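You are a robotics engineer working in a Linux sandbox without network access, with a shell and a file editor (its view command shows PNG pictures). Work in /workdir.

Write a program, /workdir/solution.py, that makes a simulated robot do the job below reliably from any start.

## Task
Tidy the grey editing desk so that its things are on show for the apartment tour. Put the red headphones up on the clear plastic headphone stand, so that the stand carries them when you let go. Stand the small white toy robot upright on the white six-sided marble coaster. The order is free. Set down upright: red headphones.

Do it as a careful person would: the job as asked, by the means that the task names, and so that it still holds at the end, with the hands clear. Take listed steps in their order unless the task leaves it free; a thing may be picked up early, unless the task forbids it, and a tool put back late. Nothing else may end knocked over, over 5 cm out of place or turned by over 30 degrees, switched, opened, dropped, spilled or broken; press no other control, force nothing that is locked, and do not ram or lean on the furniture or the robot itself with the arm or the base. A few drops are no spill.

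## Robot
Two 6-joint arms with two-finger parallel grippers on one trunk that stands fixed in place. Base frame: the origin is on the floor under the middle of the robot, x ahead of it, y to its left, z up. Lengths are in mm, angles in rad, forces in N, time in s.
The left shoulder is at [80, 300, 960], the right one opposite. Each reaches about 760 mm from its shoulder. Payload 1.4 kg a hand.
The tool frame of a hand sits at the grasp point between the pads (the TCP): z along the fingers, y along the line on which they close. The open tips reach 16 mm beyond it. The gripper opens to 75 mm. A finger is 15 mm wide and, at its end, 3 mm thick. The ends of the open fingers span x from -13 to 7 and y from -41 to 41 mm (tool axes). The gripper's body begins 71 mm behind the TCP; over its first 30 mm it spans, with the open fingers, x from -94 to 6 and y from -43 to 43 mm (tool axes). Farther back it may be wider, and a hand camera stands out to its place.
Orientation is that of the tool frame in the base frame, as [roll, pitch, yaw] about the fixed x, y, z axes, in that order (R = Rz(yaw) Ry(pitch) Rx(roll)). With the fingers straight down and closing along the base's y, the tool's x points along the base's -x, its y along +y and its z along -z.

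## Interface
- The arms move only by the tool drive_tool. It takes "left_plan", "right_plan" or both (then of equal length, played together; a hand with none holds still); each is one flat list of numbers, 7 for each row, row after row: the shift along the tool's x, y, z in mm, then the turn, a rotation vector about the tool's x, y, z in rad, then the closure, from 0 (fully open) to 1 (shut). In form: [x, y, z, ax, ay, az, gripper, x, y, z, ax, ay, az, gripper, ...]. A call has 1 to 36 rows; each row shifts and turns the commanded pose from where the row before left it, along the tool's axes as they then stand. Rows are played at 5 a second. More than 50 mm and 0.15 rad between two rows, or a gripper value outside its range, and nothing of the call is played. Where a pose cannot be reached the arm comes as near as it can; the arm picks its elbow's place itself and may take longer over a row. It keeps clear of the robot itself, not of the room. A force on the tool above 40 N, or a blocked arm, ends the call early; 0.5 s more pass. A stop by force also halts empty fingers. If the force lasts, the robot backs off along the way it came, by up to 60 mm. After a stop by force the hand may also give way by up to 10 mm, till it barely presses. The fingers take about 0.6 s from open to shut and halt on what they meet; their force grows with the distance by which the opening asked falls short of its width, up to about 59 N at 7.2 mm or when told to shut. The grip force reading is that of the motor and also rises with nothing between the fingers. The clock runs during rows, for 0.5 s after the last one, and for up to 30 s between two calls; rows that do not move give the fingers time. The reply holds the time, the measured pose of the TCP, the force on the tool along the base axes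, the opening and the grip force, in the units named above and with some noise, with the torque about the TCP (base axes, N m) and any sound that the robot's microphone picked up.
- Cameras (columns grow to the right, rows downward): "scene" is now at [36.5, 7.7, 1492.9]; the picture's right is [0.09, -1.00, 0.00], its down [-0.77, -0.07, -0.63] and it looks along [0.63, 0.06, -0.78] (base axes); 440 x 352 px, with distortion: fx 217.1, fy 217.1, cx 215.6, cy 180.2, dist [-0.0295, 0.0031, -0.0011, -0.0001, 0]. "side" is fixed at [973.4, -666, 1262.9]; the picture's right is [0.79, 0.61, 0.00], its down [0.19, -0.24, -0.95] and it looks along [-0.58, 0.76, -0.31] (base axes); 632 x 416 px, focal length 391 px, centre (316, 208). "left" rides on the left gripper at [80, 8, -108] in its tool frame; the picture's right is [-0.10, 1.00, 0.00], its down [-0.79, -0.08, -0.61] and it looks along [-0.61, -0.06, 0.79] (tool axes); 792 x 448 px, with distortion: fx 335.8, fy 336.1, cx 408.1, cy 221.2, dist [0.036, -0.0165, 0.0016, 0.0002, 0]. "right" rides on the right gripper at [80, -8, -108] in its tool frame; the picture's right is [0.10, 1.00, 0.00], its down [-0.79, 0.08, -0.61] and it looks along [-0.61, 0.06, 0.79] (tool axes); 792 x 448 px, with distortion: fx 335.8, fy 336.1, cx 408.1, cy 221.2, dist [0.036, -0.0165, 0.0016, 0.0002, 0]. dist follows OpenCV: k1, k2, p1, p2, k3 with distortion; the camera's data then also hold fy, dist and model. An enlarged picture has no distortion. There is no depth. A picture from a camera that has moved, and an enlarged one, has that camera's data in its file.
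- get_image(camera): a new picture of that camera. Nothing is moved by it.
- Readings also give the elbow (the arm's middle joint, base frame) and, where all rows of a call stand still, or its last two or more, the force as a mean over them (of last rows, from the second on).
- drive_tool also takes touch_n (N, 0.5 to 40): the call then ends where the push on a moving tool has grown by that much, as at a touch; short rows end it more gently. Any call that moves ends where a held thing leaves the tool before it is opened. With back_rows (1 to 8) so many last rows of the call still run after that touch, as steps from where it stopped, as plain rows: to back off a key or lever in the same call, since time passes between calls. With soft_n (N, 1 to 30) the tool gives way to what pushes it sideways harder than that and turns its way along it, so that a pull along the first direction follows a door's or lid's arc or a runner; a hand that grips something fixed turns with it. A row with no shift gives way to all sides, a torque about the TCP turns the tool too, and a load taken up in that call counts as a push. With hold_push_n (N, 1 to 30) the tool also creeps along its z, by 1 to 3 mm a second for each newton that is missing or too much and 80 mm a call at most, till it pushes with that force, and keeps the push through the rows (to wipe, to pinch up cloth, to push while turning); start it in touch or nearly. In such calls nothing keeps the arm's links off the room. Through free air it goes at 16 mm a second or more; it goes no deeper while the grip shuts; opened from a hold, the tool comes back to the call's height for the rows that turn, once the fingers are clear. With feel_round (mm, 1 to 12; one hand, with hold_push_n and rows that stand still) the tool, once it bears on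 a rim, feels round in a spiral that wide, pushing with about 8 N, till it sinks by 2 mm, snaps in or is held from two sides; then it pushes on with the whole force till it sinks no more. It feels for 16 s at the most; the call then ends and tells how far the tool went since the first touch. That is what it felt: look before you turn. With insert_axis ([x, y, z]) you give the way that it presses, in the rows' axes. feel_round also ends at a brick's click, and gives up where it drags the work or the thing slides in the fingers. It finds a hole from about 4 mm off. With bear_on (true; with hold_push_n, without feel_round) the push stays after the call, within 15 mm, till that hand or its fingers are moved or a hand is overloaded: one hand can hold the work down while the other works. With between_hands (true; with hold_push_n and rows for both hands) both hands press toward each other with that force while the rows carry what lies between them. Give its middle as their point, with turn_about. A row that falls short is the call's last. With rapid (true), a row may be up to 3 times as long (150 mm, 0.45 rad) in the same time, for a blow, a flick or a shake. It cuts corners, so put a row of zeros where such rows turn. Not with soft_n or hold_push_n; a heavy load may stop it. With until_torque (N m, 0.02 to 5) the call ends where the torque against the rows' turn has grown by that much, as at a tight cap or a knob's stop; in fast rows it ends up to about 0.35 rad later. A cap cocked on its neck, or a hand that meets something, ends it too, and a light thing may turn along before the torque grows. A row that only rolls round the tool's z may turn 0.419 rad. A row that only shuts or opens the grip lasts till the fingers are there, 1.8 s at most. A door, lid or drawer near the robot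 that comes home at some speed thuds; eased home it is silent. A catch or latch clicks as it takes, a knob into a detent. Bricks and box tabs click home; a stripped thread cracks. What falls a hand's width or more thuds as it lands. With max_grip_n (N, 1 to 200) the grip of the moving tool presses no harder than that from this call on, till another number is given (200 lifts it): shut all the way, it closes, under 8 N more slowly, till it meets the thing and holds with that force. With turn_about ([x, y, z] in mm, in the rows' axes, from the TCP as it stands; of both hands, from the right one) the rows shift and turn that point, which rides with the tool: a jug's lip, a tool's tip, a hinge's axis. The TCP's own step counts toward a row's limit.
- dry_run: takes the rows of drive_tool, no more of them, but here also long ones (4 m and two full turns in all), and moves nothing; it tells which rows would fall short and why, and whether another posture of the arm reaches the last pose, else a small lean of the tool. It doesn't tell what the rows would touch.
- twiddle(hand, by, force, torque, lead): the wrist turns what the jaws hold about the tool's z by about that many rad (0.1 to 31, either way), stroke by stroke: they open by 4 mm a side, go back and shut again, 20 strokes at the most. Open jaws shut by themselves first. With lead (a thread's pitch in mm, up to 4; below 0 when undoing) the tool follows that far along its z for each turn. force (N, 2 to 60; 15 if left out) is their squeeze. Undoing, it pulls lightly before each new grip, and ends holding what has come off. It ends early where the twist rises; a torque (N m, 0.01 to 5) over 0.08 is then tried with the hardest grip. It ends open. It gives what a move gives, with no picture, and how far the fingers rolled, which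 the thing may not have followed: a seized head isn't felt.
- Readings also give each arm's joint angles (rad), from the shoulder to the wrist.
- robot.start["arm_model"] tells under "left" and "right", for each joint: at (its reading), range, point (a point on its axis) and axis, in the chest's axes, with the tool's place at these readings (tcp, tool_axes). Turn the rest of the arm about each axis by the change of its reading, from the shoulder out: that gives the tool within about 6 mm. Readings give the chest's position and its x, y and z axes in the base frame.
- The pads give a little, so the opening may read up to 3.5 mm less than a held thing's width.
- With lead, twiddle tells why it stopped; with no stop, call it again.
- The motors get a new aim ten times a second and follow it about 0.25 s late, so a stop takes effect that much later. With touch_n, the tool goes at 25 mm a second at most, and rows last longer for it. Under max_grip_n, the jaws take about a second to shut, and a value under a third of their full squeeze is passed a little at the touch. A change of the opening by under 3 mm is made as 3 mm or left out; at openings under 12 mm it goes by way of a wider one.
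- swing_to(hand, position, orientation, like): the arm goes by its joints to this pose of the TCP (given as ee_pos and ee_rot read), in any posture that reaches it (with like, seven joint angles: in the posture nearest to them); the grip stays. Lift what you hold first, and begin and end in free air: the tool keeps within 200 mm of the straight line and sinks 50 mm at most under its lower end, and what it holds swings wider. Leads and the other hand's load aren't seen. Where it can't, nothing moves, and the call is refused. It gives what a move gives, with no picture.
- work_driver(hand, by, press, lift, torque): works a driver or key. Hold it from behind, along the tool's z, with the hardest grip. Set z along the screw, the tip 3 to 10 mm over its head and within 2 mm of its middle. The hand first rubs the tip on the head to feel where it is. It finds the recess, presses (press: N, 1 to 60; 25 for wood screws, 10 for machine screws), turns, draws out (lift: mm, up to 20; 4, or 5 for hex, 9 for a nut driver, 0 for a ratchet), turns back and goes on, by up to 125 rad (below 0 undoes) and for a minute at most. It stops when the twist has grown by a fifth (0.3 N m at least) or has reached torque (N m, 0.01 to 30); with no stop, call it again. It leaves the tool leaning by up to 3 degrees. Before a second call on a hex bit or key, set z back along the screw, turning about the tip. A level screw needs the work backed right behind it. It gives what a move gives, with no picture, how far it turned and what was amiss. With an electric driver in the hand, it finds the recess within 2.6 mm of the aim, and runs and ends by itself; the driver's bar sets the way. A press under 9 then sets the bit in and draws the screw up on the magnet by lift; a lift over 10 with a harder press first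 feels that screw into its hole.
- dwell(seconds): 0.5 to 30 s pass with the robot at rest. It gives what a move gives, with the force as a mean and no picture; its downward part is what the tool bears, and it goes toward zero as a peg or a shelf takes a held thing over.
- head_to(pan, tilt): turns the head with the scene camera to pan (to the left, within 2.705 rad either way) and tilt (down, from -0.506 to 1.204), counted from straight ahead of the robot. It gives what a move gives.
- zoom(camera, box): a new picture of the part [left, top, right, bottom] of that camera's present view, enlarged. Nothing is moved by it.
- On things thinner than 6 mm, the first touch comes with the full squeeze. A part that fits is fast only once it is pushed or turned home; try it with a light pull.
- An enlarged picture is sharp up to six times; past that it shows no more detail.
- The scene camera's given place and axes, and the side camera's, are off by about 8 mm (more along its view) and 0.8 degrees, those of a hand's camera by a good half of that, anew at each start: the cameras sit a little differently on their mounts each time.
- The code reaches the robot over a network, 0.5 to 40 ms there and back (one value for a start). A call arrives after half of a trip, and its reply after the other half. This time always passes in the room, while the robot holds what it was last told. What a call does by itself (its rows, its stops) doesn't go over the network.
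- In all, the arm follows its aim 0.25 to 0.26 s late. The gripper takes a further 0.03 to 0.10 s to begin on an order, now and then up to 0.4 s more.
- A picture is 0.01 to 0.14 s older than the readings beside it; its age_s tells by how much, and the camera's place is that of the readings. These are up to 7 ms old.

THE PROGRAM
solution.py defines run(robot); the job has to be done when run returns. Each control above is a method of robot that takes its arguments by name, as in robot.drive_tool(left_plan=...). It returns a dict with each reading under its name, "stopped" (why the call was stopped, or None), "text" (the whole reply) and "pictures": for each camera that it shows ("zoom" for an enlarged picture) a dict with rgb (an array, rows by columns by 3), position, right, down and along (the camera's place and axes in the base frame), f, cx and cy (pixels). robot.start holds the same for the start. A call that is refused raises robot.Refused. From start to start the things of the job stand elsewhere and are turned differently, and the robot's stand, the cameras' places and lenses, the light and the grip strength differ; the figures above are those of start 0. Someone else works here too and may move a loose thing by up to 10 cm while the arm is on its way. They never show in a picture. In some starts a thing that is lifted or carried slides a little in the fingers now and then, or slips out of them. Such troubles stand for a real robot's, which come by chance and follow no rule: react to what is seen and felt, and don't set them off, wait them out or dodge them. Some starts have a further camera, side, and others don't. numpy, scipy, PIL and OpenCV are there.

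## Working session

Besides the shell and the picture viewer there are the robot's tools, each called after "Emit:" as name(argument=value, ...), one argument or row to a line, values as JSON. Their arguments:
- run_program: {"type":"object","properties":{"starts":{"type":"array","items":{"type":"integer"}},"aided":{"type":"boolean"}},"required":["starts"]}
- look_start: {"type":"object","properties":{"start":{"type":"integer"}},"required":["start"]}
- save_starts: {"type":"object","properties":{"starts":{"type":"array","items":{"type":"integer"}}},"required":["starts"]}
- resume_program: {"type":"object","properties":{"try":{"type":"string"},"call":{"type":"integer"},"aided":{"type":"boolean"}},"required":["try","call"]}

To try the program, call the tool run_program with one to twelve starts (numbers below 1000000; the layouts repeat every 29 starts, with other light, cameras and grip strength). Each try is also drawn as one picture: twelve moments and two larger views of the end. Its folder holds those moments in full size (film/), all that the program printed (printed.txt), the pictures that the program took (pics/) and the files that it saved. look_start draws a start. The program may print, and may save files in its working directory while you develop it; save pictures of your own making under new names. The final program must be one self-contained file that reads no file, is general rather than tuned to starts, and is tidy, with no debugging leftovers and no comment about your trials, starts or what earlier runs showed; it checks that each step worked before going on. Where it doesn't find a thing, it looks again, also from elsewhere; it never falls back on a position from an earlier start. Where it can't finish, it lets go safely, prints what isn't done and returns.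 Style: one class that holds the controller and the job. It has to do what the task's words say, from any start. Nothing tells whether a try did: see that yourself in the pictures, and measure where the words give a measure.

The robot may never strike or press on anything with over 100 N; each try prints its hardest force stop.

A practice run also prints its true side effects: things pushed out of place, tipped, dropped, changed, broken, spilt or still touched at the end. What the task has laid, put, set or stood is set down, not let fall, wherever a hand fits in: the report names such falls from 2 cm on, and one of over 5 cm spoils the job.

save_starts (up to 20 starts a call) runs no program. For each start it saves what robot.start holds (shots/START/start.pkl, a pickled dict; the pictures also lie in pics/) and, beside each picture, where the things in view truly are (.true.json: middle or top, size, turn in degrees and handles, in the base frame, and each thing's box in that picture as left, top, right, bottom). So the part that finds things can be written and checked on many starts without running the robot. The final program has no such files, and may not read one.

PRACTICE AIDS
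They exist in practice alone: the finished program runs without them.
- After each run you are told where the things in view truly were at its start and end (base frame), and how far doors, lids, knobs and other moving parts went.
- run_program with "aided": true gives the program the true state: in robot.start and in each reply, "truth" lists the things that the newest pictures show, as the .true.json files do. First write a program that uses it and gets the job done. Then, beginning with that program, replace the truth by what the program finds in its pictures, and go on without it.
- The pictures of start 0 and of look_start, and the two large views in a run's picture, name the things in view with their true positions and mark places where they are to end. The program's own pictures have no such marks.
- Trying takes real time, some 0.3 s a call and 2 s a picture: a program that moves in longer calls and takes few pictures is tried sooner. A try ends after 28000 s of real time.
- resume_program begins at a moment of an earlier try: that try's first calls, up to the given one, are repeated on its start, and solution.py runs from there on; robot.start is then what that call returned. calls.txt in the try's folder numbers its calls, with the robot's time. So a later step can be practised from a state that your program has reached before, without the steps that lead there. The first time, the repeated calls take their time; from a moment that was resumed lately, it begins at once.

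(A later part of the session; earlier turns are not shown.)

```bash
cd /workdir && sed -n 400,790p src/e_controller.py
```

```text
    def effort(self, hand, poses, gaps, obstacles):
        """The cost of having the hand at these poses; infinite if one is out of reach or too tight."""
        if not all(self.reaches(hand, T) for T in poses):
            return np.inf
        arm, cost = self.arms[hand], 0
        for T, gap in zip(poses, gaps):
            q = solve(arm, self.as_read(hand, T), 0)
            balls = arm_balls(arm, q, T, gap)
            free = min(clearance(balls[:6], obstacles) + 6, clearance(balls[6:], obstacles))
            if free < 6:
                return np.inf
            cost = max(cost, strain(arm, self.as_read(hand, T), q) + 5 * max(0, 1 - free / 25) ** 2)
        return cost + 3 * sum(any(apart(T, mishap) < 30 for T in poses) for mishap in self.mishaps)

    def approach(self, hand, G):
        """The poses that lead to a grasp. The far ones lean toward the arm if it can't reach them."""
        left = turn(Z, heading(G[:3, 3] - self.arms[hand]["points"][0]))[:, 1]
        poses = []
        for place, leans in (((30, 0, -130), (0, 10, 20, 30)), ((0, 0, -70), (0, 8, 16)), ((0, 0, -38), (0,))):
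            tried = [turned(G @ pose(place), left, -lean, G[:3, 3]) for lean in leans]
            poses.append(next((T for T in tried if self.reaches(hand, T)), tried[0]))
        return poses + [G]

    def takings(self, T, ways, obstacles):
        """Those ways (cost, hand, grasp, opening) by which a thing at T can be taken, best first."""
        found = []
        for cost, hand, grasp, opening in ways:
            if self.reaches(hand, T @ grasp):
                poses = self.approach(hand, T @ grasp) + [shifted(T @ grasp, 30 * Z)]
                cost += self.effort(hand, poses, [OPEN] * 4 + [opening], obstacles[hand])
                found.append((cost, hand, grasp, opening))
        return cheapest_first(way for way in found if way[0] < np.inf)

    def hangings(self, hand):
        """Ends on the stand: the headphones go in facing the head camera, and then down. Close to
        something else they go in higher, and turn or shift away from it before they go down."""
        hook = self.things["stand"][:3, 3] + HUNG * Z
        facing = heading(hook - self.scene["camera"][:3, 3]) + 90 - 15 * SIDES[hand]
        others = as_obstacles(self.placed("headphones", "stand") + [(FURNITURE[1:], self.room)])

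        @functools.lru_cache(None)
        def stage(yaw, back, lift):
            T = pose(hook, turn(Z, facing + yaw)) @ pose((0, back, lift))
            return T, clearance(surface_balls("headphones", T), others)

        for yaw in range(-36, 37, 6):
            for lift, twist, shift in itertools.product(LIFTS, (0, 12, -12, 24, -24, 36, -36), (0, 10, -10)):
                poses, rooms = zip(*(stage(yaw, back, lift) for back in (105, 50, 0)),
                                   *(stage(yaw + twist, shift, height) for height in (lift, 0)))
                cost = (yaw / 12) ** 2 + (lift - LIFTS[0]) / 30 + abs(twist) / 12 + abs(shift) / 3
                if min(rooms) > 4:
                    yield cost + 12 * max(0, 1 - min(rooms) / 20) ** 2, poses
                if min(rooms) > 20 and shift < 0:
                    break

    def standings(self, hand):
        """Ends on the coaster; those off its middle or a little aslant are for a hand that barely reaches."""
        middle = self.things["coaster"][:3, 3]
        inward = turn(Z, heading(self.arms[hand]["points"][0] - middle))
        insets = [(0, 0, 0), (8, 0, 0), (16, 0, 0), (8, 14, 0), (8, -14, 0)] @ inward.T
        for yaw, tip in itertools.product(range(0, 360, 10), (0 * X, X, -X, Y, -Y)):
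            axes = turn(Z, yaw) @ turn(tip, 5)
            for inset in insets:
                goal = pose(middle + STOOD * Z + inset, axes)
                yield np.linalg.norm(inset) / 10 + 5 * tip.any(), (shifted(goal, 40 * Z), goal)

    def ends(self, name, hand):
        """The ways to end on a thing's base, best first: each a cost and the thing's last poses."""
        return cheapest_first(self.hangings(hand) if name == "headphones" else self.standings(hand))

    def best_end(self, name, hand, grasp, opening, ends, obstacles):
        """The least cost and its poses among these ends for a thing that is held by this grasp."""
        best = np.inf, None
        for cost, poses in ends:
            if cost >= best[0]:
                break
            tools = [T @ grasp for T in (poses[-1], *poses[:-1])]
            gaps = [RELEASE_GAP[name]] + [opening] * len(poses[1:]) + [RELEASE_GAP[name]]
            cost += self.effort(hand, tools + [tools[0] @ pose(-75 * Z)], gaps, obstacles)
            if cost < best[0]:
                T, (points, weight) = poses[len(poses) // 2], WATCHED[name]
                cost += weight * self.hidden(apply(T, points), hand, T @ grasp) ** 2
            if cost < best[0] and clearance(surface_balls(name, poses[0]), obstacles) > 12:
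                best = cost, poses
        return best

    def stopovers(self, name, near, rests):
        """The ways to end in one of these rests on a free part of the desk, best first."""
        others, found = as_obstacles(self.placed(name) + [(FURNITURE[1:], self.room)]), []
        for spot in apply(self.room, span(range(130, 700, 70), ((DESK_FRONT + RISER_FRONT) / 2,), (DESK,))):
            for (number, (axes, height, _)), yaw in itertools.product(enumerate(rests), range(0, 360, 30)):
                stop = pose(spot + height * Z, turn(Z, yaw) @ axes)
                free = clearance(surface_balls(name, stop), others)
                if free > 15:
                    cost = np.linalg.norm(spot - near) / 100 + 3 * min(number, 2) + 100 / free
                    found.append((cost, (shifted(stop, 40 * Z), stop)))
        return cheapest_first(found)

    def finishing_ways(self, name, ways, ends, obstacles):
        """These ways to hold a thing, with the cost of bringing it onto its base added."""
        for cost, hand, grasp, opening in ways:
            cost += self.best_end(name, hand, grasp, opening, ends[hand], obstacles[hand])[0]
            if cost < np.inf:
                yield cost, hand, grasp, opening

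    def plan(self, name):
        """The hand, grasp and opening to take a thing with, and a stopover if one grasp won't do."""
        T, obstacles = self.things[name], {hand: self.obstacles(hand, name) for hand in SIDES}
        ends = {hand: self.ends(name, hand) for hand in SIDES}
        square, rough = ([(cost, hand, grasp, opening) for cost, grasp, opening in grasps[name] for hand in SIDES]
                         for grasps in (GRASPS, ROUGH_GRASPS))
        takings = self.takings(T, square, obstacles)
        plans = [(*way, None) for way in itertools.islice(self.finishing_ways(name, takings, ends, obstacles), 8)]
        if all(plan[0] > 12 for plan in plans):
            takings = takings[:8] + self.takings(T, rough, obstacles)[:8]
            finishers = takings and list(self.finishing_ways(name, square, ends, obstacles))
            for cost, end in self.stopovers(name, T[:3, 3], RESTS[name]) if finishers else ():
                first = self.takings(end[-1], takings, obstacles)
                if first:
                    second = self.takings(end[-1], finishers, obstacles)
                    plans.append((cost + first[0][0] + (second[0][0] if second else 100), *first[0][1:], end))
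                if sum(plan[0] < 100 for plan in plans) > 20:
                    break
        if not plans:
            raise RuntimeError(f"no hand can take the {name} to the {BASES[name]}")
        return cheapest_first(plans)[0][1:]

    # ------------------------------------------------------------ handling

    def pick(self, name, hand, grasp, opening):
        """Closes in on a thing in stages, with a look before each, and grips it."""
        self.hand, was = hand, self.things[name]
        self.meant = was @ grasp
        self.travel(hand, self.approach(hand, self.meant)[0])
        still, score = fit(SHAPES[name], was, self.close_view((name, was)), FIRM)
        unmoved = score > FAINT and np.linalg.norm((still - was)[:3, 3]) < 8
        for stage, doubt, trust, tolerance in ((1, 66, 70 if unmoved else 20, 8), (2, 15, 15, 4), (3, 12, 10, 2.5)):
            stayed = self.sight(hand, name, doubt, trust)
            self.meant = min((self.things[name] @ face @ grasp for face in FACES[name]),
                             key=lambda G: apart(G, self.meant))
            poses = self.approach(hand, self.meant)
            if not stayed and (stage == 3 or self.effort(hand, poses, [OPEN] * 4, self.obstacles(hand, name)) > 20):
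                raise RuntimeError(f"the {name} must have been moved")
            left = self.settle(hand, poses[stage], tolerance)
        if left > 7:
            raise RuntimeError(f"the hand does not get to the {name}")
        self.set_fingers(hand, 1.0, max_grip_n=SQUEEZE[name])
        if not 0.65 * opening < self.gap(hand) < opening + 10:
            raise RuntimeError(f"the fingers missed the {name}")
        self.held, self.grip = name, inverse(self.tool(hand)) @ self.things.pop(name)

    def draw_clear(self):
        """Lifts the held thing off what it is on, or takes it back from the stand."""
        hand, load = self.hand, self.load()
        if self.held == "headphones" and tilt(load) < 45 and "stand" in self.things:
            hook = self.things["stand"][:3, 3] + HUNG * Z
            if np.linalg.norm((load[:3, 3] - hook)[:2]) < 70:
                self.settle(hand, shifted(self.tool(hand), (hook[2] + LIFTS[-1] - load[2, 3]) * Z), 8, 10)
                self.glide(hand, shifted(self.tool(hand), 100 * load[:3, 1] * (1, 1, 0)), 10)
        elif self.room_at(hand, self.tool(hand), self.obstacles(hand)) < 15:
            back = -10 * self.tool(hand)[:3, 2] * (1, 1, 0)
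            self.settle(hand, shifted(self.tool(hand), 30 * Z + back), 10, 12)

    def come_down(self):
        """Brings what was taken from the riser straight out and then low over the desk, if there is room."""
        hand, load, obstacles = self.hand, self.load(), self.obstacles(self.hand)
        depth = apply(inverse(self.room), load[:3, 3])[1] - RISER_FRONT
        out = shifted(self.tool(hand), -(depth + 90) * self.room[:3, 1])
        low = shifted(out, (DESK + 32 - surface_balls(self.held, load)[:, 2].min()) * Z)
        path = path_through([self.tool(hand), out, low], self.pivot())
        free = list(itertools.takewhile(lambda T: self.room_at(hand, T, obstacles) > 12, path[1:]))
        if depth > 0 and len(free) > 0.75 * len(path):
            self.drive(hand, paced([path[0], *free], 28))

    def carry(self, ends, look):
        """Takes the held thing to where the best of some ends begins, looking on the way. Gives that end."""
        hand = self.hand
        look()
        self.come_down()
        for _ in range(6):
            grasp = inverse(self.grip)
            _, end = self.best_end(self.held, hand, grasp, self.gap(hand), ends(), self.obstacles(hand))
            if end is None:
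                raise RuntimeError(f"the {self.held} can't be put there with this grip")
            self.meant = end[-1] @ grasp
            path = self.route(hand, end[0] @ grasp)
            for leg in np.array_split(path[1:], len(path) // 10 + 1):
                self.drive(hand, paced([self.tool(hand), *leg], 28))
                if look() > 15:
                    break
            else:
                return end
        raise RuntimeError(f"the {self.held} or the goal kept shifting")

    def lower(self, height):
        """Lowers the held thing till it is carried, which should be at about this height. Friction may
        also halt the arm, most of all at first, so a halt higher up has to last longer to count."""
        start, heights = self.tool(self.hand), [self.load()[2, 3]]
        for _ in range(int((heights[0] - height) / 6) + 16):
            off = (start - self.tool(self.hand))[:2, 3]
            self.glide(self.hand, shifted(self.tool(self.hand), (*off / 2, -6)), 9)
            heights.append(self.load()[2, 3])
            over = heights[-1] - height
            steps = 2 if over < 7 else 5 if heights[-1] < heights[0] - 5 else 8
            if len(heights) > steps and heights[-1 - steps] - heights[-1] < min(2 * steps, 8):
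                if over > 28:
                    break
                self.drive(self.hand, [self.tool(self.hand)] * 4, relax=True)
                return
            if over < -28:
                break
        raise RuntimeError(f"the {self.held} did not come to rest at the right height")

    def let_go(self):
        hand, name = self.hand, self.held
        self.things[name], self.held = self.load(), None
        self.set_fingers(hand, 1 - RELEASE_GAP[name] / OPEN)
        self.glide(hand, shifted(self.tool(hand) @ pose(-75 * Z), 15 * (name == "toy") * Z), relax=True)
        self.closure[hand] = 0.0

    def hang(self, end):
        """Slides the slot between the cups over the stand's post and lowers the band on its plate."""
        def drift():
            return self.things["stand"][:3, 3] + HUNG * Z - (*inside[:2, 3], goal[2, 3])

        *_, inside, above, goal = end
        stages = [inside @ pose(back * Y) for back in (70, 45, 25, 12, 3)]
        for stage in (above, shifted(goal, LIFTS[0] * Z)):
            if apart(stage, stages[-1]) > 5:
                stages.append(stage)
        for number, stage in enumerate(stages):
            for _ in range(7):
                self.glide(self.hand, shifted(stage, drift()) @ inverse(self.grip), 12)
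                self.watch()
                if np.linalg.norm(drift()) > 20:
                    raise RuntimeError("the stand has moved")
                slot, crown = apply(inverse(shifted(stage, drift())) @ self.load(), [SLOT, CROWN])
                if abs(slot[0]) < (3 if 0 < number < 4 else 6) and (abs(crown - CROWN) < (8, 8, 13)).all():
                    break
            else:
                raise RuntimeError("the headphones don't line up with the stand")
        self.lower(goal[2, 3] + drift()[2])
        self.watch()
        if not self.is_on_base("headphones", self.load()):
            raise RuntimeError("the band does not lie on the stand")

    def set_down(self, end, look):
        for _ in range(4):
            self.settle(self.hand, shifted(end[-1], 18 * Z) @ inverse(self.grip), 5, 12)
            if look() < 6:
                break
        if np.linalg.norm((self.load() - end[-1])[:2, 3]) > 20:
            raise RuntimeError(f"the {self.held} did not get to the goal")
        self.lower(end[-1][2, 3])

    def deliver(self):
        """Puts the held thing on its base, and lets go once it is seen to be there."""
        name = self.held
        self.draw_clear()
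        for _ in range(2):
            if not self.is_base_seen:
                self.look_for_base()
            end = self.carry(lambda: self.ends(name, self.hand), self.watch)
            if self.is_base_seen:
                break
        if name == "headphones":
            self.hang(end)
        else:
            self.set_down(end, self.watch)
            self.watch()
            if not self.is_on_base(name, self.load()):
                raise RuntimeError("the toy does not stand on the coaster")
        self.let_go()

    def put_aside(self, stop=None):
        """Sets the held thing down on the desk: at this stopover if it can, else where it is free."""
        def ends():
            rests = RESTS[self.held] + LEANS.get(self.held, [])[:2]
            others = self.stopovers(self.held, self.load()[:3, 3], rests)
            return [(0, stop)] * bool(stop) + [(cost + 20, end) for cost, end in others]

        def look():
            grip = self.grip
            with contextlib.suppress(RuntimeError):
                self.check_grip(self.close_view((self.held, self.load())))
            return apart(grip, self.grip) / 2

        self.draw_clear()
        self.set_down(self.carry(ends, look), look)
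        self.let_go()

    def clear_hands(self):
        """Backs the empty hands off whatever they are at and parks them, open, out of the view."""
        for hand in SIDES:
            park = self.as_seen(hand, PARKS[hand])
            if apart(self.tool(hand), park) < 45:
                continue
            if self.room is None:
                self.drive(hand, paced(path_through(
                    [self.tool(hand), shifted(self.tool(hand), 50 * Z), park], pose()), 30))
            else:
                if self.closure[hand] and self.gap(hand) > 12:
                    self.set_fingers(hand, 0.0)
                back = shifted(self.tool(hand) @ pose(-60 * Z), 15 * Z)
                here, there = (self.room_at(hand, T, self.obstacles(hand)) for T in (self.tool(hand), back))
                if (self.closure[hand] or here < 12) and there > min(here, 12):
                    self.glide(hand, back, relax=True)
                self.closure[hand] = 0.0
                self.travel(hand, park)

    # ------------------------------------------------------------ the whole job

    def is_on_base(self, name, T):
        middle = self.things[BASES[name]][:3, 3]
        if name == "headphones":
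            off = apply(T, CROWN) - (middle + HUNG * Z + CROWN)
            return tilt(T) < 20 and np.linalg.norm(off[:2]) < 22 and -15 < off[2] < 20
        off = T[:3, 3] - (middle + STOOD * Z)
        return tilt(T) < 12 and np.linalg.norm(off[:2]) < 27 and abs(off[2]) < 30

    def survey(self, name):
        """With the hands clear, finds a thing and its base, and what else may be in the way."""
        self.clear_hands()
        if self.room is None:
            self.find_room()
        for other in ("stand", "coaster", *BASES):
            try:
                self.locate(other)
            except RuntimeError:
                if other in (name, BASES[name]):
                    raise
        self.is_base_seen = True

    def see_to(self, name, attempts):
        """Works on one thing till it is seen on its base with the hands clear. Tells if it is."""
        setbacks, picked_at = [], 0
        for attempt in range(attempts + 1):
            try:
                may_go_on = self.held == name and BASES[name] in self.things and len(setbacks) <= picked_at + 1
                if self.held and (attempt == attempts or not may_go_on):
                    self.put_aside()
                if not self.held:
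                    self.survey(name)
                    if self.is_on_base(name, self.things[name]):
                        return True
                    if attempt == attempts:
                        break
                    *way, stop = self.plan(name)
                    self.pick(name, *way)
                    picked_at = len(setbacks)
                    if stop:
                        self.put_aside(stop)
                        continue
                self.deliver()
            except RuntimeError as setback:
                print(f"Setback: {setback}.")
                setbacks.append(str(setback))
                self.mishaps.append(self.meant)
                if setbacks[-3:] == setbacks[-1:] * 3:
                    break
        return False

    def give_up(self):
        """Sets down what is still held on whatever lies under it, and gets the hands clear."""
        with contextlib.suppress(RuntimeError):
            if self.held:
                load = self.load()
                lowest = surface_balls(self.held, load)[:, 2].min()
                self.lower(load[2, 3] - lowest + self.grounded(self.held, load[None, :3, 3])[0, 2])
        with contextlib.suppress(RuntimeError):
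            if self.held:
                self.let_go()
            self.clear_hands()

    def work(self):
        for _ in range(3):
            done = {name: self.see_to(name, 6) for name in BASES}
            if all(done.values()) and all(n in self.things and self.is_on_base(n, self.things[n]) for n in BASES):
                break
        self.give_up()
        for name, base in BASES.items():
            print(f"{'Done' if done[name] else 'Not done'}: the {name} on the {base}.")


def run(robot):
    DeskTidier(robot).work()
```

Emit:
run_program(
  starts=[23,27,14,0,20],
  aided=true,
)

```text
start 23: the program ran to its end; ended at 106 s after 99 calls; force stops 0; side effects: none; picture: runs/024_start23/film.png
truly, at the start (base frame, mm): red headphones middle [460.0, 63.0, 794.0], turned 45.0 degrees; headphone stand middle [720.0, -284.0, 880.0], turned 45.0 degrees; toy robot middle [709.0, 207.0, 917.0], turned -93.0 degrees; marble coaster middle [676.0, -27.0, 765.0], turned 159.0 degrees; video cable middle [426.0, 469.0, 763.0]; wide video plug middle [308.0, 451.0, 764.0], turned -148.0 degrees; memory stick middle [244.0, 565.0, 864.0], turned -41.0 degrees; left monitor middle [392.0, 615.0, 935.0], turned -26.0 degrees; left monitor screen middle [383.0, 599.0, 1080.0], turned to -0.0 degrees (shut -2.0, open 18.0); left desk drawer middle [139.0, 447.0, 683.0], slid to 0.0 (shut 0.0, open 300.0); right monitor middle [779.0, 228.0, 935.0], turned -66.0 degrees; right desk drawer middle [595.0, -9.0, 683.0], slid to 0.0 (shut 0.0, open 180.0); right monitor screen middle [762.0, 221.0, 1080.0], turned to -0.0 degrees (shut -2.0, open 18.0); left white drawer middle [228.0, 672.0, 792.0], slid to 0.0 (shut 0.0, open 180.0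); card reader middle [228.0, 692.0, 868.0], turned -57.0 degrees; plug adapter middle [157.0, 666.0, 863.0], turned -20.0 degrees
truly, at the end (base frame, mm): red headphones middle [720.0, -284.0, 905.0], turned 86.0 degrees; headphone stand middle [720.0, -285.0, 880.0], turned 45.0 degrees; toy robot middle [677.0, -23.0, 819.0], turned -119.0 degrees; marble coaster middle [676.0, -27.0, 765.0], turned 159.0 degrees; wide video plug middle [308.0, 451.0, 764.0], turned -148.0 degrees; video cable middle [426.0, 469.0, 763.0]; memory stick middle [244.0, 565.0, 864.0], turned -41.0 degrees; left monitor screen middle [383.0, 599.0, 1080.0], turned to -0.0 degrees (shut -2.0, open 18.0); left monitor middle [392.0, 615.0, 935.0], turned -26.0 degrees; charging cable middle [616.0, 341.0, 763.0]; left desk drawer middle [139.0, 447.0, 683.0], slid to 0.0 (shut 0.0, open 300.0); card reader middle [228.0, 692.0, 868.0], turned -57.0 degrees; left white drawer middle [228.0, 672.0, 792.0], slid to 0.0 (shut 0.0, open 180.0)
truly, parts that move: left monitor screen turns from -2 (shut) to 18 (open) degrees: -0 at the start, -0 to -0 on the way, -0 at the end; left desk drawer slides from 0 (shut) to 300 (open) mm: 0 at the start, 0 to 0 on the way, 0 at the end; right desk drawer slides from 0 (shut) to 180 (open) mm: 0 at the start, 0 to 0 on the way, 0 at the end; right monitor screen turns from -2 (shut) to 18 (open) degrees: -0 at the start, -0.1 to -0 on the way, -0.1 at the end; left white drawer slides from 0 (shut) to 180 (open) mm: 0 at the start, 0 to 0 on the way, 0 at the end; left monitor power button slides from 0 (shut) to 2 (open) mm: -0 at the start, -0 to -0 on the way, -0 at the end; right white drawer slides from 0 (shut) to 180 (open) mm: 0 at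 the start, 0 to 0 on the way, 0 at the end; right monitor power button slides from 0 (shut) to 2 (open) mm: -0 at the start, -0 to -0 on the way, -0 at the end
Done: the headphones on the stand.
Done: the toy on the coaster.
calls 99 cpu 29

start 27: the program ran to its end; ended at 117 s after 106 calls; force stops 0; side effects: none; picture: runs/024_start27/film.png
truly, at the start (base frame, mm): red headphones middle [425.0, 28.0, 794.0], turned 45.0 degrees; headphone stand middle [802.0, -187.0, 880.0], turned -146.0 degrees; toy robot middle [674.0, 172.0, 917.0], turned -93.0 degrees; marble coaster middle [574.0, -153.0, 765.0], turned -19.0 degrees; video cable middle [390.0, 434.0, 763.0]; wide video plug middle [273.0, 416.0, 764.0], turned -148.0 degrees; left monitor middle [356.0, 580.0, 935.0], turned -26.0 degrees; memory stick middle [208.0, 530.0, 864.0], turned -41.0 degrees; left monitor screen middle [347.0, 563.0, 1080.0], turned to -0.0 degrees (shut -2.0, open 18.0); right desk drawer middle [560.0, -45.0, 683.0], slid to 0.0 (shut 0.0, open 180.0); right monitor middle [744.0, 192.0, 935.0], turned -66.0 degrees; right monitor screen middle [726.0, 186.0, 1080.0], turned to -0.0 degrees (shut -2.0, open 18.0); left white drawer middle [192.0, 637.0, 792.0], slid to 0.0 (shut 0.0, open 180.0); card reader middle [192.0, 656.0, 868.0], turned -57.0 degrees; plug adapter middle [122.0, 631.0, 863.0], turned -20.0 degrees; right white drawer middle [759.0, 70.0, 792.0], slid to 0.0 (shut 0.0, open 180.0)
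truly, at the end (base frame, mm): red headphones middle [807.0, -192.0, 904.0], turned 50.0 degrees; headphone stand middle [802.0, -187.0, 880.0], turned -146.0 degrees; toy robot middle [578.0, -153.0, 819.0], turned -140.0 degrees; marble coaster middle [574.0, -153.0, 765.0], turned -19.0 degrees; wide video plug middle [273.0, 416.0, 764.0], turned -148.0 degrees; video cable middle [390.0, 434.0, 763.0]; left monitor screen middle [347.0, 563.0, 1080.0], turned to -0.0 degrees (shut -2.0, open 18.0); memory stick middle [208.0, 530.0, 864.0], turned -41.0 degrees; left monitor middle [356.0, 580.0, 935.0], turned -26.0 degrees; charging cable middle [580.0, 306.0, 763.0]; card reader middle [192.0, 656.0, 868.0], turned -57.0 degrees; left white drawer middle [192.0, 637.0, 792.0], slid to 0.0 (shut 0.0, open 180.0); plug adapter middle [122.0, 631.0, 863.0], turned -20.0 degrees; right monitor screen middle [726.0, 186.0, 1080.0], turned to -0.1 degrees (shut -2.0, open 18.0); right desk drawer middle [560.0, -45.0, 683.0], slid to 0.0 (shut 0.0, open 180.0); right monitor middle [744.0, 192.0, 935.0], turned -66.0 degrees
truly, parts that move: left monitor screen turns from -2 (shut) to 18 (open) degrees: -0 at the start, -0 to -0 on the way, -0 at the end; right desk drawer slides from 0 (shut) to 180 (open) mm: 0 at the start, 0 to 0 on the way, 0 at the end; right monitor screen turns from -2 (shut) to 18 (open) degrees: -0 at the start, -0.1 to -0 on the way, -0.1 at the end; left white drawer slides from 0 (shut) to 180 (open) mm: 0 at the start, 0 to 0 on the way, 0 at the end; right white drawer slides from 0 (shut) to 180 (open) mm: 0 at the start, 0 to 0 on the way, 0 at the end; left monitor power button slides from 0 (shut) to 2 (open) mm: -0 at the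 start, -0 to -0 on the way, -0 at the end; right monitor power button slides from 0 (shut) to 2 (open) mm: -0 at the start, -0 to -0 on the way, -0 at the end; printer power button slides from 0 (shut) to 2 (open) mm: -0 at the start, -0 to -0 on the way, -0 at the end
Done: the headphones on the stand.
Done: the toy on the coaster.
calls 106 cpu 33

start 14: the program ran to its end; ended at 102 s after 101 calls; force stops 0; side effects: none; picture: runs/024_start14/film.png
truly, at the start (base frame, mm): red headphones middle [425.0, 28.0, 794.0], turned 45.0 degrees; headphone stand middle [618.0, -242.0, 880.0], turned -24.0 degrees; toy robot middle [674.0, 172.0, 917.0], turned -93.0 degrees; marble coaster middle [673.0, -92.0, 765.0], turned -12.0 degrees; power adapter middle [472.0, 348.0, 771.0], turned 125.0 degrees; video cable middle [390.0, 434.0, 763.0]; wide video plug middle [273.0, 416.0, 764.0], turned -148.0 degrees; left monitor middle [356.0, 580.0, 935.0], turned -26.0 degrees; memory stick middle [208.0, 530.0, 864.0], turned -41.0 degrees; left monitor screen middle [347.0, 563.0, 1080.0], turned to -0.0 degrees (shut -2.0, open 18.0); right desk drawer middle [560.0, -45.0, 683.0], slid to 0.0 (shut 0.0, open 180.0); right monitor middle [744.0, 192.0, 935.0], turned -66.0 degrees; right monitor screen middle [726.0, 186.0, 1080.0], turned to -0.0 degrees (shut -2.0, open 18.0); left white drawer middle [192.0, 637.0, 792.0], slid to 0.0 (shut 0.0, open 180.0); card reader middle [192.0, 656.0, 868.0], turned -57.0 degrees; printer power button middle [794.0, -391.0, 777.0], slid to -0.0 (shut 0.0, open 2.0)
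truly, at the end (base frame, mm): red headphones middle [617.0, -241.0, 904.0], turned 94.0 degrees; headphone stand middle [618.0, -242.0, 880.0], turned -24.0 degrees; toy robot middle [663.0, -99.0, 819.0], turned -143.0 degrees; marble coaster middle [673.0, -92.0, 765.0], turned -12.0 degrees; wide video plug middle [273.0, 416.0, 764.0], turned -148.0 degrees; video cable middle [390.0, 434.0, 763.0]; power adapter middle [472.0, 348.0, 771.0], turned 125.0 degrees; left monitor screen middle [347.0, 563.0, 1080.0], turned to -0.0 degrees (shut -2.0, open 18.0); memory stick middle [208.0, 530.0, 864.0], turned -41.0 degrees; left monitor middle [356.0, 580.0, 935.0], turned -26.0 degrees; charging cable middle [580.0, 306.0, 763.0]; card reader middle [192.0, 656.0, 868.0], turned -57.0 degrees; left white drawer middle [192.0, 637.0, 792.0], slid to 0.0 (shut 0.0, open 180.0); right monitor screen middle [726.0, 186.0, 1080.0], turned to -0.1 degrees (shut -2.0, open 18.0); right desk drawer middle [560.0, -45.0, 683.0], slid to 0.0 (shut 0.0, open 180.0)
truly, parts that move: left monitor screen turns from -2 (shut) to 18 (open) degrees: -0 at the start, -0 to -0 on the way, -0 at the end; right desk drawer slides from 0 (shut) to 180 (open) mm: 0 at the start, 0 to 0 on the way, 0 at the end; right monitor screen turns from -2 (shut) to 18 (open) degrees: -0 at the start, -0.1 to -0 on the way, -0.1 at the end; left white drawer slides from 0 (shut) to 180 (open) mm: 0 at the start, 0 to 0 on the way, 0 at the end; printer power button slides from 0 (shut) to 2 (open) mm: -0 at the start, -0 to -0 on the way, -0 at the end; left monitor power button slides from 0 (shut) to 2 (open) mm: -0 at the start, -0 to -0 on the way, -0 at the end; right white drawer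 slides from 0 (shut) to 180 (open) mm: 0 at the start, 0 to 0 on the way, 0 at the end; right monitor power button slides from 0 (shut) to 2 (open) mm: -0 at the start, -0 to -0 on the way, -0 at the end
Done: the headphones on the stand.
Done: the toy on the coaster.
calls 101 cpu 23

start 0: the program ran to its end; ended at 122 s after 118 calls; force stops 0; side effects: none; picture: runs/024_start0/film.png
truly, at the start (base frame, mm): red headphones middle [425.0, 28.0, 794.0], turned 45.0 degrees; headphone stand middle [634.0, -265.0, 880.0], turned -151.0 degrees; toy robot middle [674.0, 172.0, 917.0], turned -93.0 degrees; marble coaster middle [695.0, -104.0, 765.0], turned 142.0 degrees; wide video plug middle [273.0, 416.0, 764.0], turned -148.0 degrees; left monitor middle [356.0, 580.0, 935.0], turned -26.0 degrees; memory stick middle [208.0, 530.0, 864.0], turned -41.0 degrees; left monitor screen middle [347.0, 563.0, 1080.0], turned to -0.0 degrees (shut -2.0, open 18.0); right desk drawer middle [560.0, -45.0, 683.0], slid to 0.0 (shut 0.0, open 180.0); right monitor middle [744.0, 192.0, 935.0], turned -66.0 degrees; right monitor screen middle [726.0, 186.0, 1080.0], turned to -0.0 degrees (shut -2.0, open 18.0); left white drawer middle [192.0, 637.0, 792.0], slid to 0.0 (shut 0.0, open 180.0); card reader middle [192.0, 656.0, 868.0], turned -57.0 degrees; plug adapter middle [122.0, 631.0, 863.0], turned -20.0 degrees; right white drawer middle [759.0, 70.0, 792.0], slid to 0.0 (shut 0.0, open 180.0)
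truly, at the end (base frame, mm): red headphones middle [626.0, -268.0, 905.0], turned 89.0 degrees; headphone stand middle [634.0, -265.0, 880.0], turned -151.0 degrees; toy robot middle [678.0, -90.0, 819.0], turned -120.0 degrees; marble coaster middle [695.0, -104.0, 765.0], turned 142.0 degrees; wide video plug middle [273.0, 416.0, 764.0], turned -148.0 degrees; left monitor screen middle [347.0, 563.0, 1080.0], turned to -0.0 degrees (shut -2.0, open 18.0); memory stick middle [208.0, 530.0, 864.0], turned -41.0 degrees; left monitor middle [356.0, 580.0, 935.0], turned -26.0 degrees; charging cable middle [580.0, 306.0, 763.0]; card reader middle [192.0, 656.0, 868.0], turned -57.0 degrees; left white drawer middle [192.0, 637.0, 792.0], slid to 0.0 (shut 0.0, open 180.0); right monitor screen middle [726.0, 186.0, 1080.0], turned to -0.1 degrees (shut -2.0, open 18.0); right desk drawer middle [560.0, -45.0, 683.0], slid to 0.0 (shut 0.0, open 180.0); right monitor middle [744.0, 192.0, 935.0], turned -66.0 degrees
truly, parts that move: left monitor screen turns from -2 (shut) to 18 (open) degrees: -0 at the start, -0 to -0 on the way, -0 at the end; right desk drawer slides from 0 (shut) to 180 (open) mm: 0 at the start, 0 to 0 on the way, 0 at the end; right monitor screen turns from -2 (shut) to 18 (open) degrees: -0 at the start, -0.1 to -0 on the way, -0.1 at the end; left white drawer slides from 0 (shut) to 180 (open) mm: 0 at the start, 0 to 0 on the way, 0 at the end; right white drawer slides from 0 (shut) to 180 (open) mm: 0 at the start, 0 to 0 on the way, 0 at the end; left monitor power button slides from 0 (shut) to 2 (open) mm: -0 at the start, -0 to -0 on the way, -0 at the end; right monitor power button slides from 0 (shut) to 2 (open) mm: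 -0 at the start, -0 to -0 on the way, -0 at the end; printer print button slides from 0 (shut) to 2 (open) mm: -0 at the start, -0 to -0 on the way, -0 at the end
Setback: the headphones slipped out of the fingers.
Done: the headphones on the stand.
Done: the toy on the coaster.
calls 118 cpu 30

start 20: the program ran to its end; ended at 103 s after 101 calls; force stops 0; side effects: none; picture: runs/024_start20/film.png
truly, at the start (base frame, mm): red headphones middle [460.0, -7.0, 794.0], turned 45.0 degrees; headphone stand middle [797.0, -272.0, 880.0], turned -171.0 degrees; toy robot middle [709.0, 136.0, 917.0], turned -93.0 degrees; marble coaster middle [640.0, -185.0, 765.0], turned 124.0 degrees; video cable middle [426.0, 398.0, 763.0]; wide video plug middle [308.0, 380.0, 764.0], turned -148.0 degrees; left monitor middle [392.0, 544.0, 935.0], turned -26.0 degrees; memory stick middle [244.0, 495.0, 864.0], turned -41.0 degrees; charging cable middle [616.0, 270.0, 763.0]; left monitor screen middle [383.0, 528.0, 1080.0], turned to -0.0 degrees (shut -2.0, open 18.0); left desk drawer middle [139.0, 376.0, 683.0], slid to 0.0 (shut 0.0, open 300.0); left white drawer middle [228.0, 601.0, 792.0], slid to 0.0 (shut 0.0, open 180.0); right desk drawer middle [595.0, -80.0, 683.0], slid to 0.0 (shut 0.0, open 180.0); card reader middle [228.0, 621.0, 868.0], turned -57.0 degrees; right monitor middle [779.0, 157.0, 935.0], turned -66.0 degrees; right monitor screen middle [762.0, 150.0, 1080.0], turned to -0.0 degrees (shut -2.0, open 18.0)
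truly, at the end (base frame, mm): red headphones middle [793.0, -272.0, 904.0], turned 87.0 degrees; headphone stand middle [797.0, -272.0, 880.0], turned -171.0 degrees; toy robot middle [631.0, -175.0, 819.0], turned -139.0 degrees; marble coaster middle [640.0, -185.0, 765.0], turned 124.0 degrees; memory stick middle [244.0, 495.0, 864.0], turned -41.0 degrees; wide video plug middle [308.0, 380.0, 764.0], turned -148.0 degrees; left monitor screen middle [383.0, 528.0, 1080.0], turned to -0.0 degrees (shut -2.0, open 18.0); left monitor middle [392.0, 544.0, 935.0], turned -26.0 degrees; video cable middle [426.0, 398.0, 763.0]; card reader middle [228.0, 621.0, 868.0], turned -57.0 degrees; left white drawer middle [228.0, 601.0, 792.0], slid to 0.0 (shut 0.0, open 180.0); left desk drawer middle [139.0, 376.0, 683.0], slid to 0.0 (shut 0.0, open 300.0); charging cable middle [616.0, 270.0, 763.0]; right desk drawer middle [595.0, -80.0, 683.0], slid to 0.0 (shut 0.0, open 180.0)
truly, parts that move: left monitor screen turns from -2 (shut) to 18 (open) degrees: -0 at the start, -0 to -0 on the way, -0 at the end; left desk drawer slides from 0 (shut) to 300 (open) mm: 0 at the start, 0 to 0 on the way, 0 at the end; left white drawer slides from 0 (shut) to 180 (open) mm: 0 at the start, 0 to 0 on the way, 0 at the end; right desk drawer slides from 0 (shut) to 180 (open) mm: 0 at the start, 0 to 0 on the way, 0 at the end; right monitor screen turns from -2 (shut) to 18 (open) degrees: -0 at the start, -0.1 to -0 on the way, -0.1 at the end; left monitor power button slides from 0 (shut) to 2 (open) mm: -0 at the start, -0 to -0 on the way, -0 at the end; right white drawer slides from 0 (shut) to 180 (open) mm: 0 at the start, 0 to 0 on the way, 0 at the end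; right monitor power button slides from 0 (shut) to 2 (open) mm: -0 at the start, -0 to -0 on the way, -0 at the end
Done: the headphones on the stand.
Done: the toy on the coaster.
calls 101 cpu 23
```

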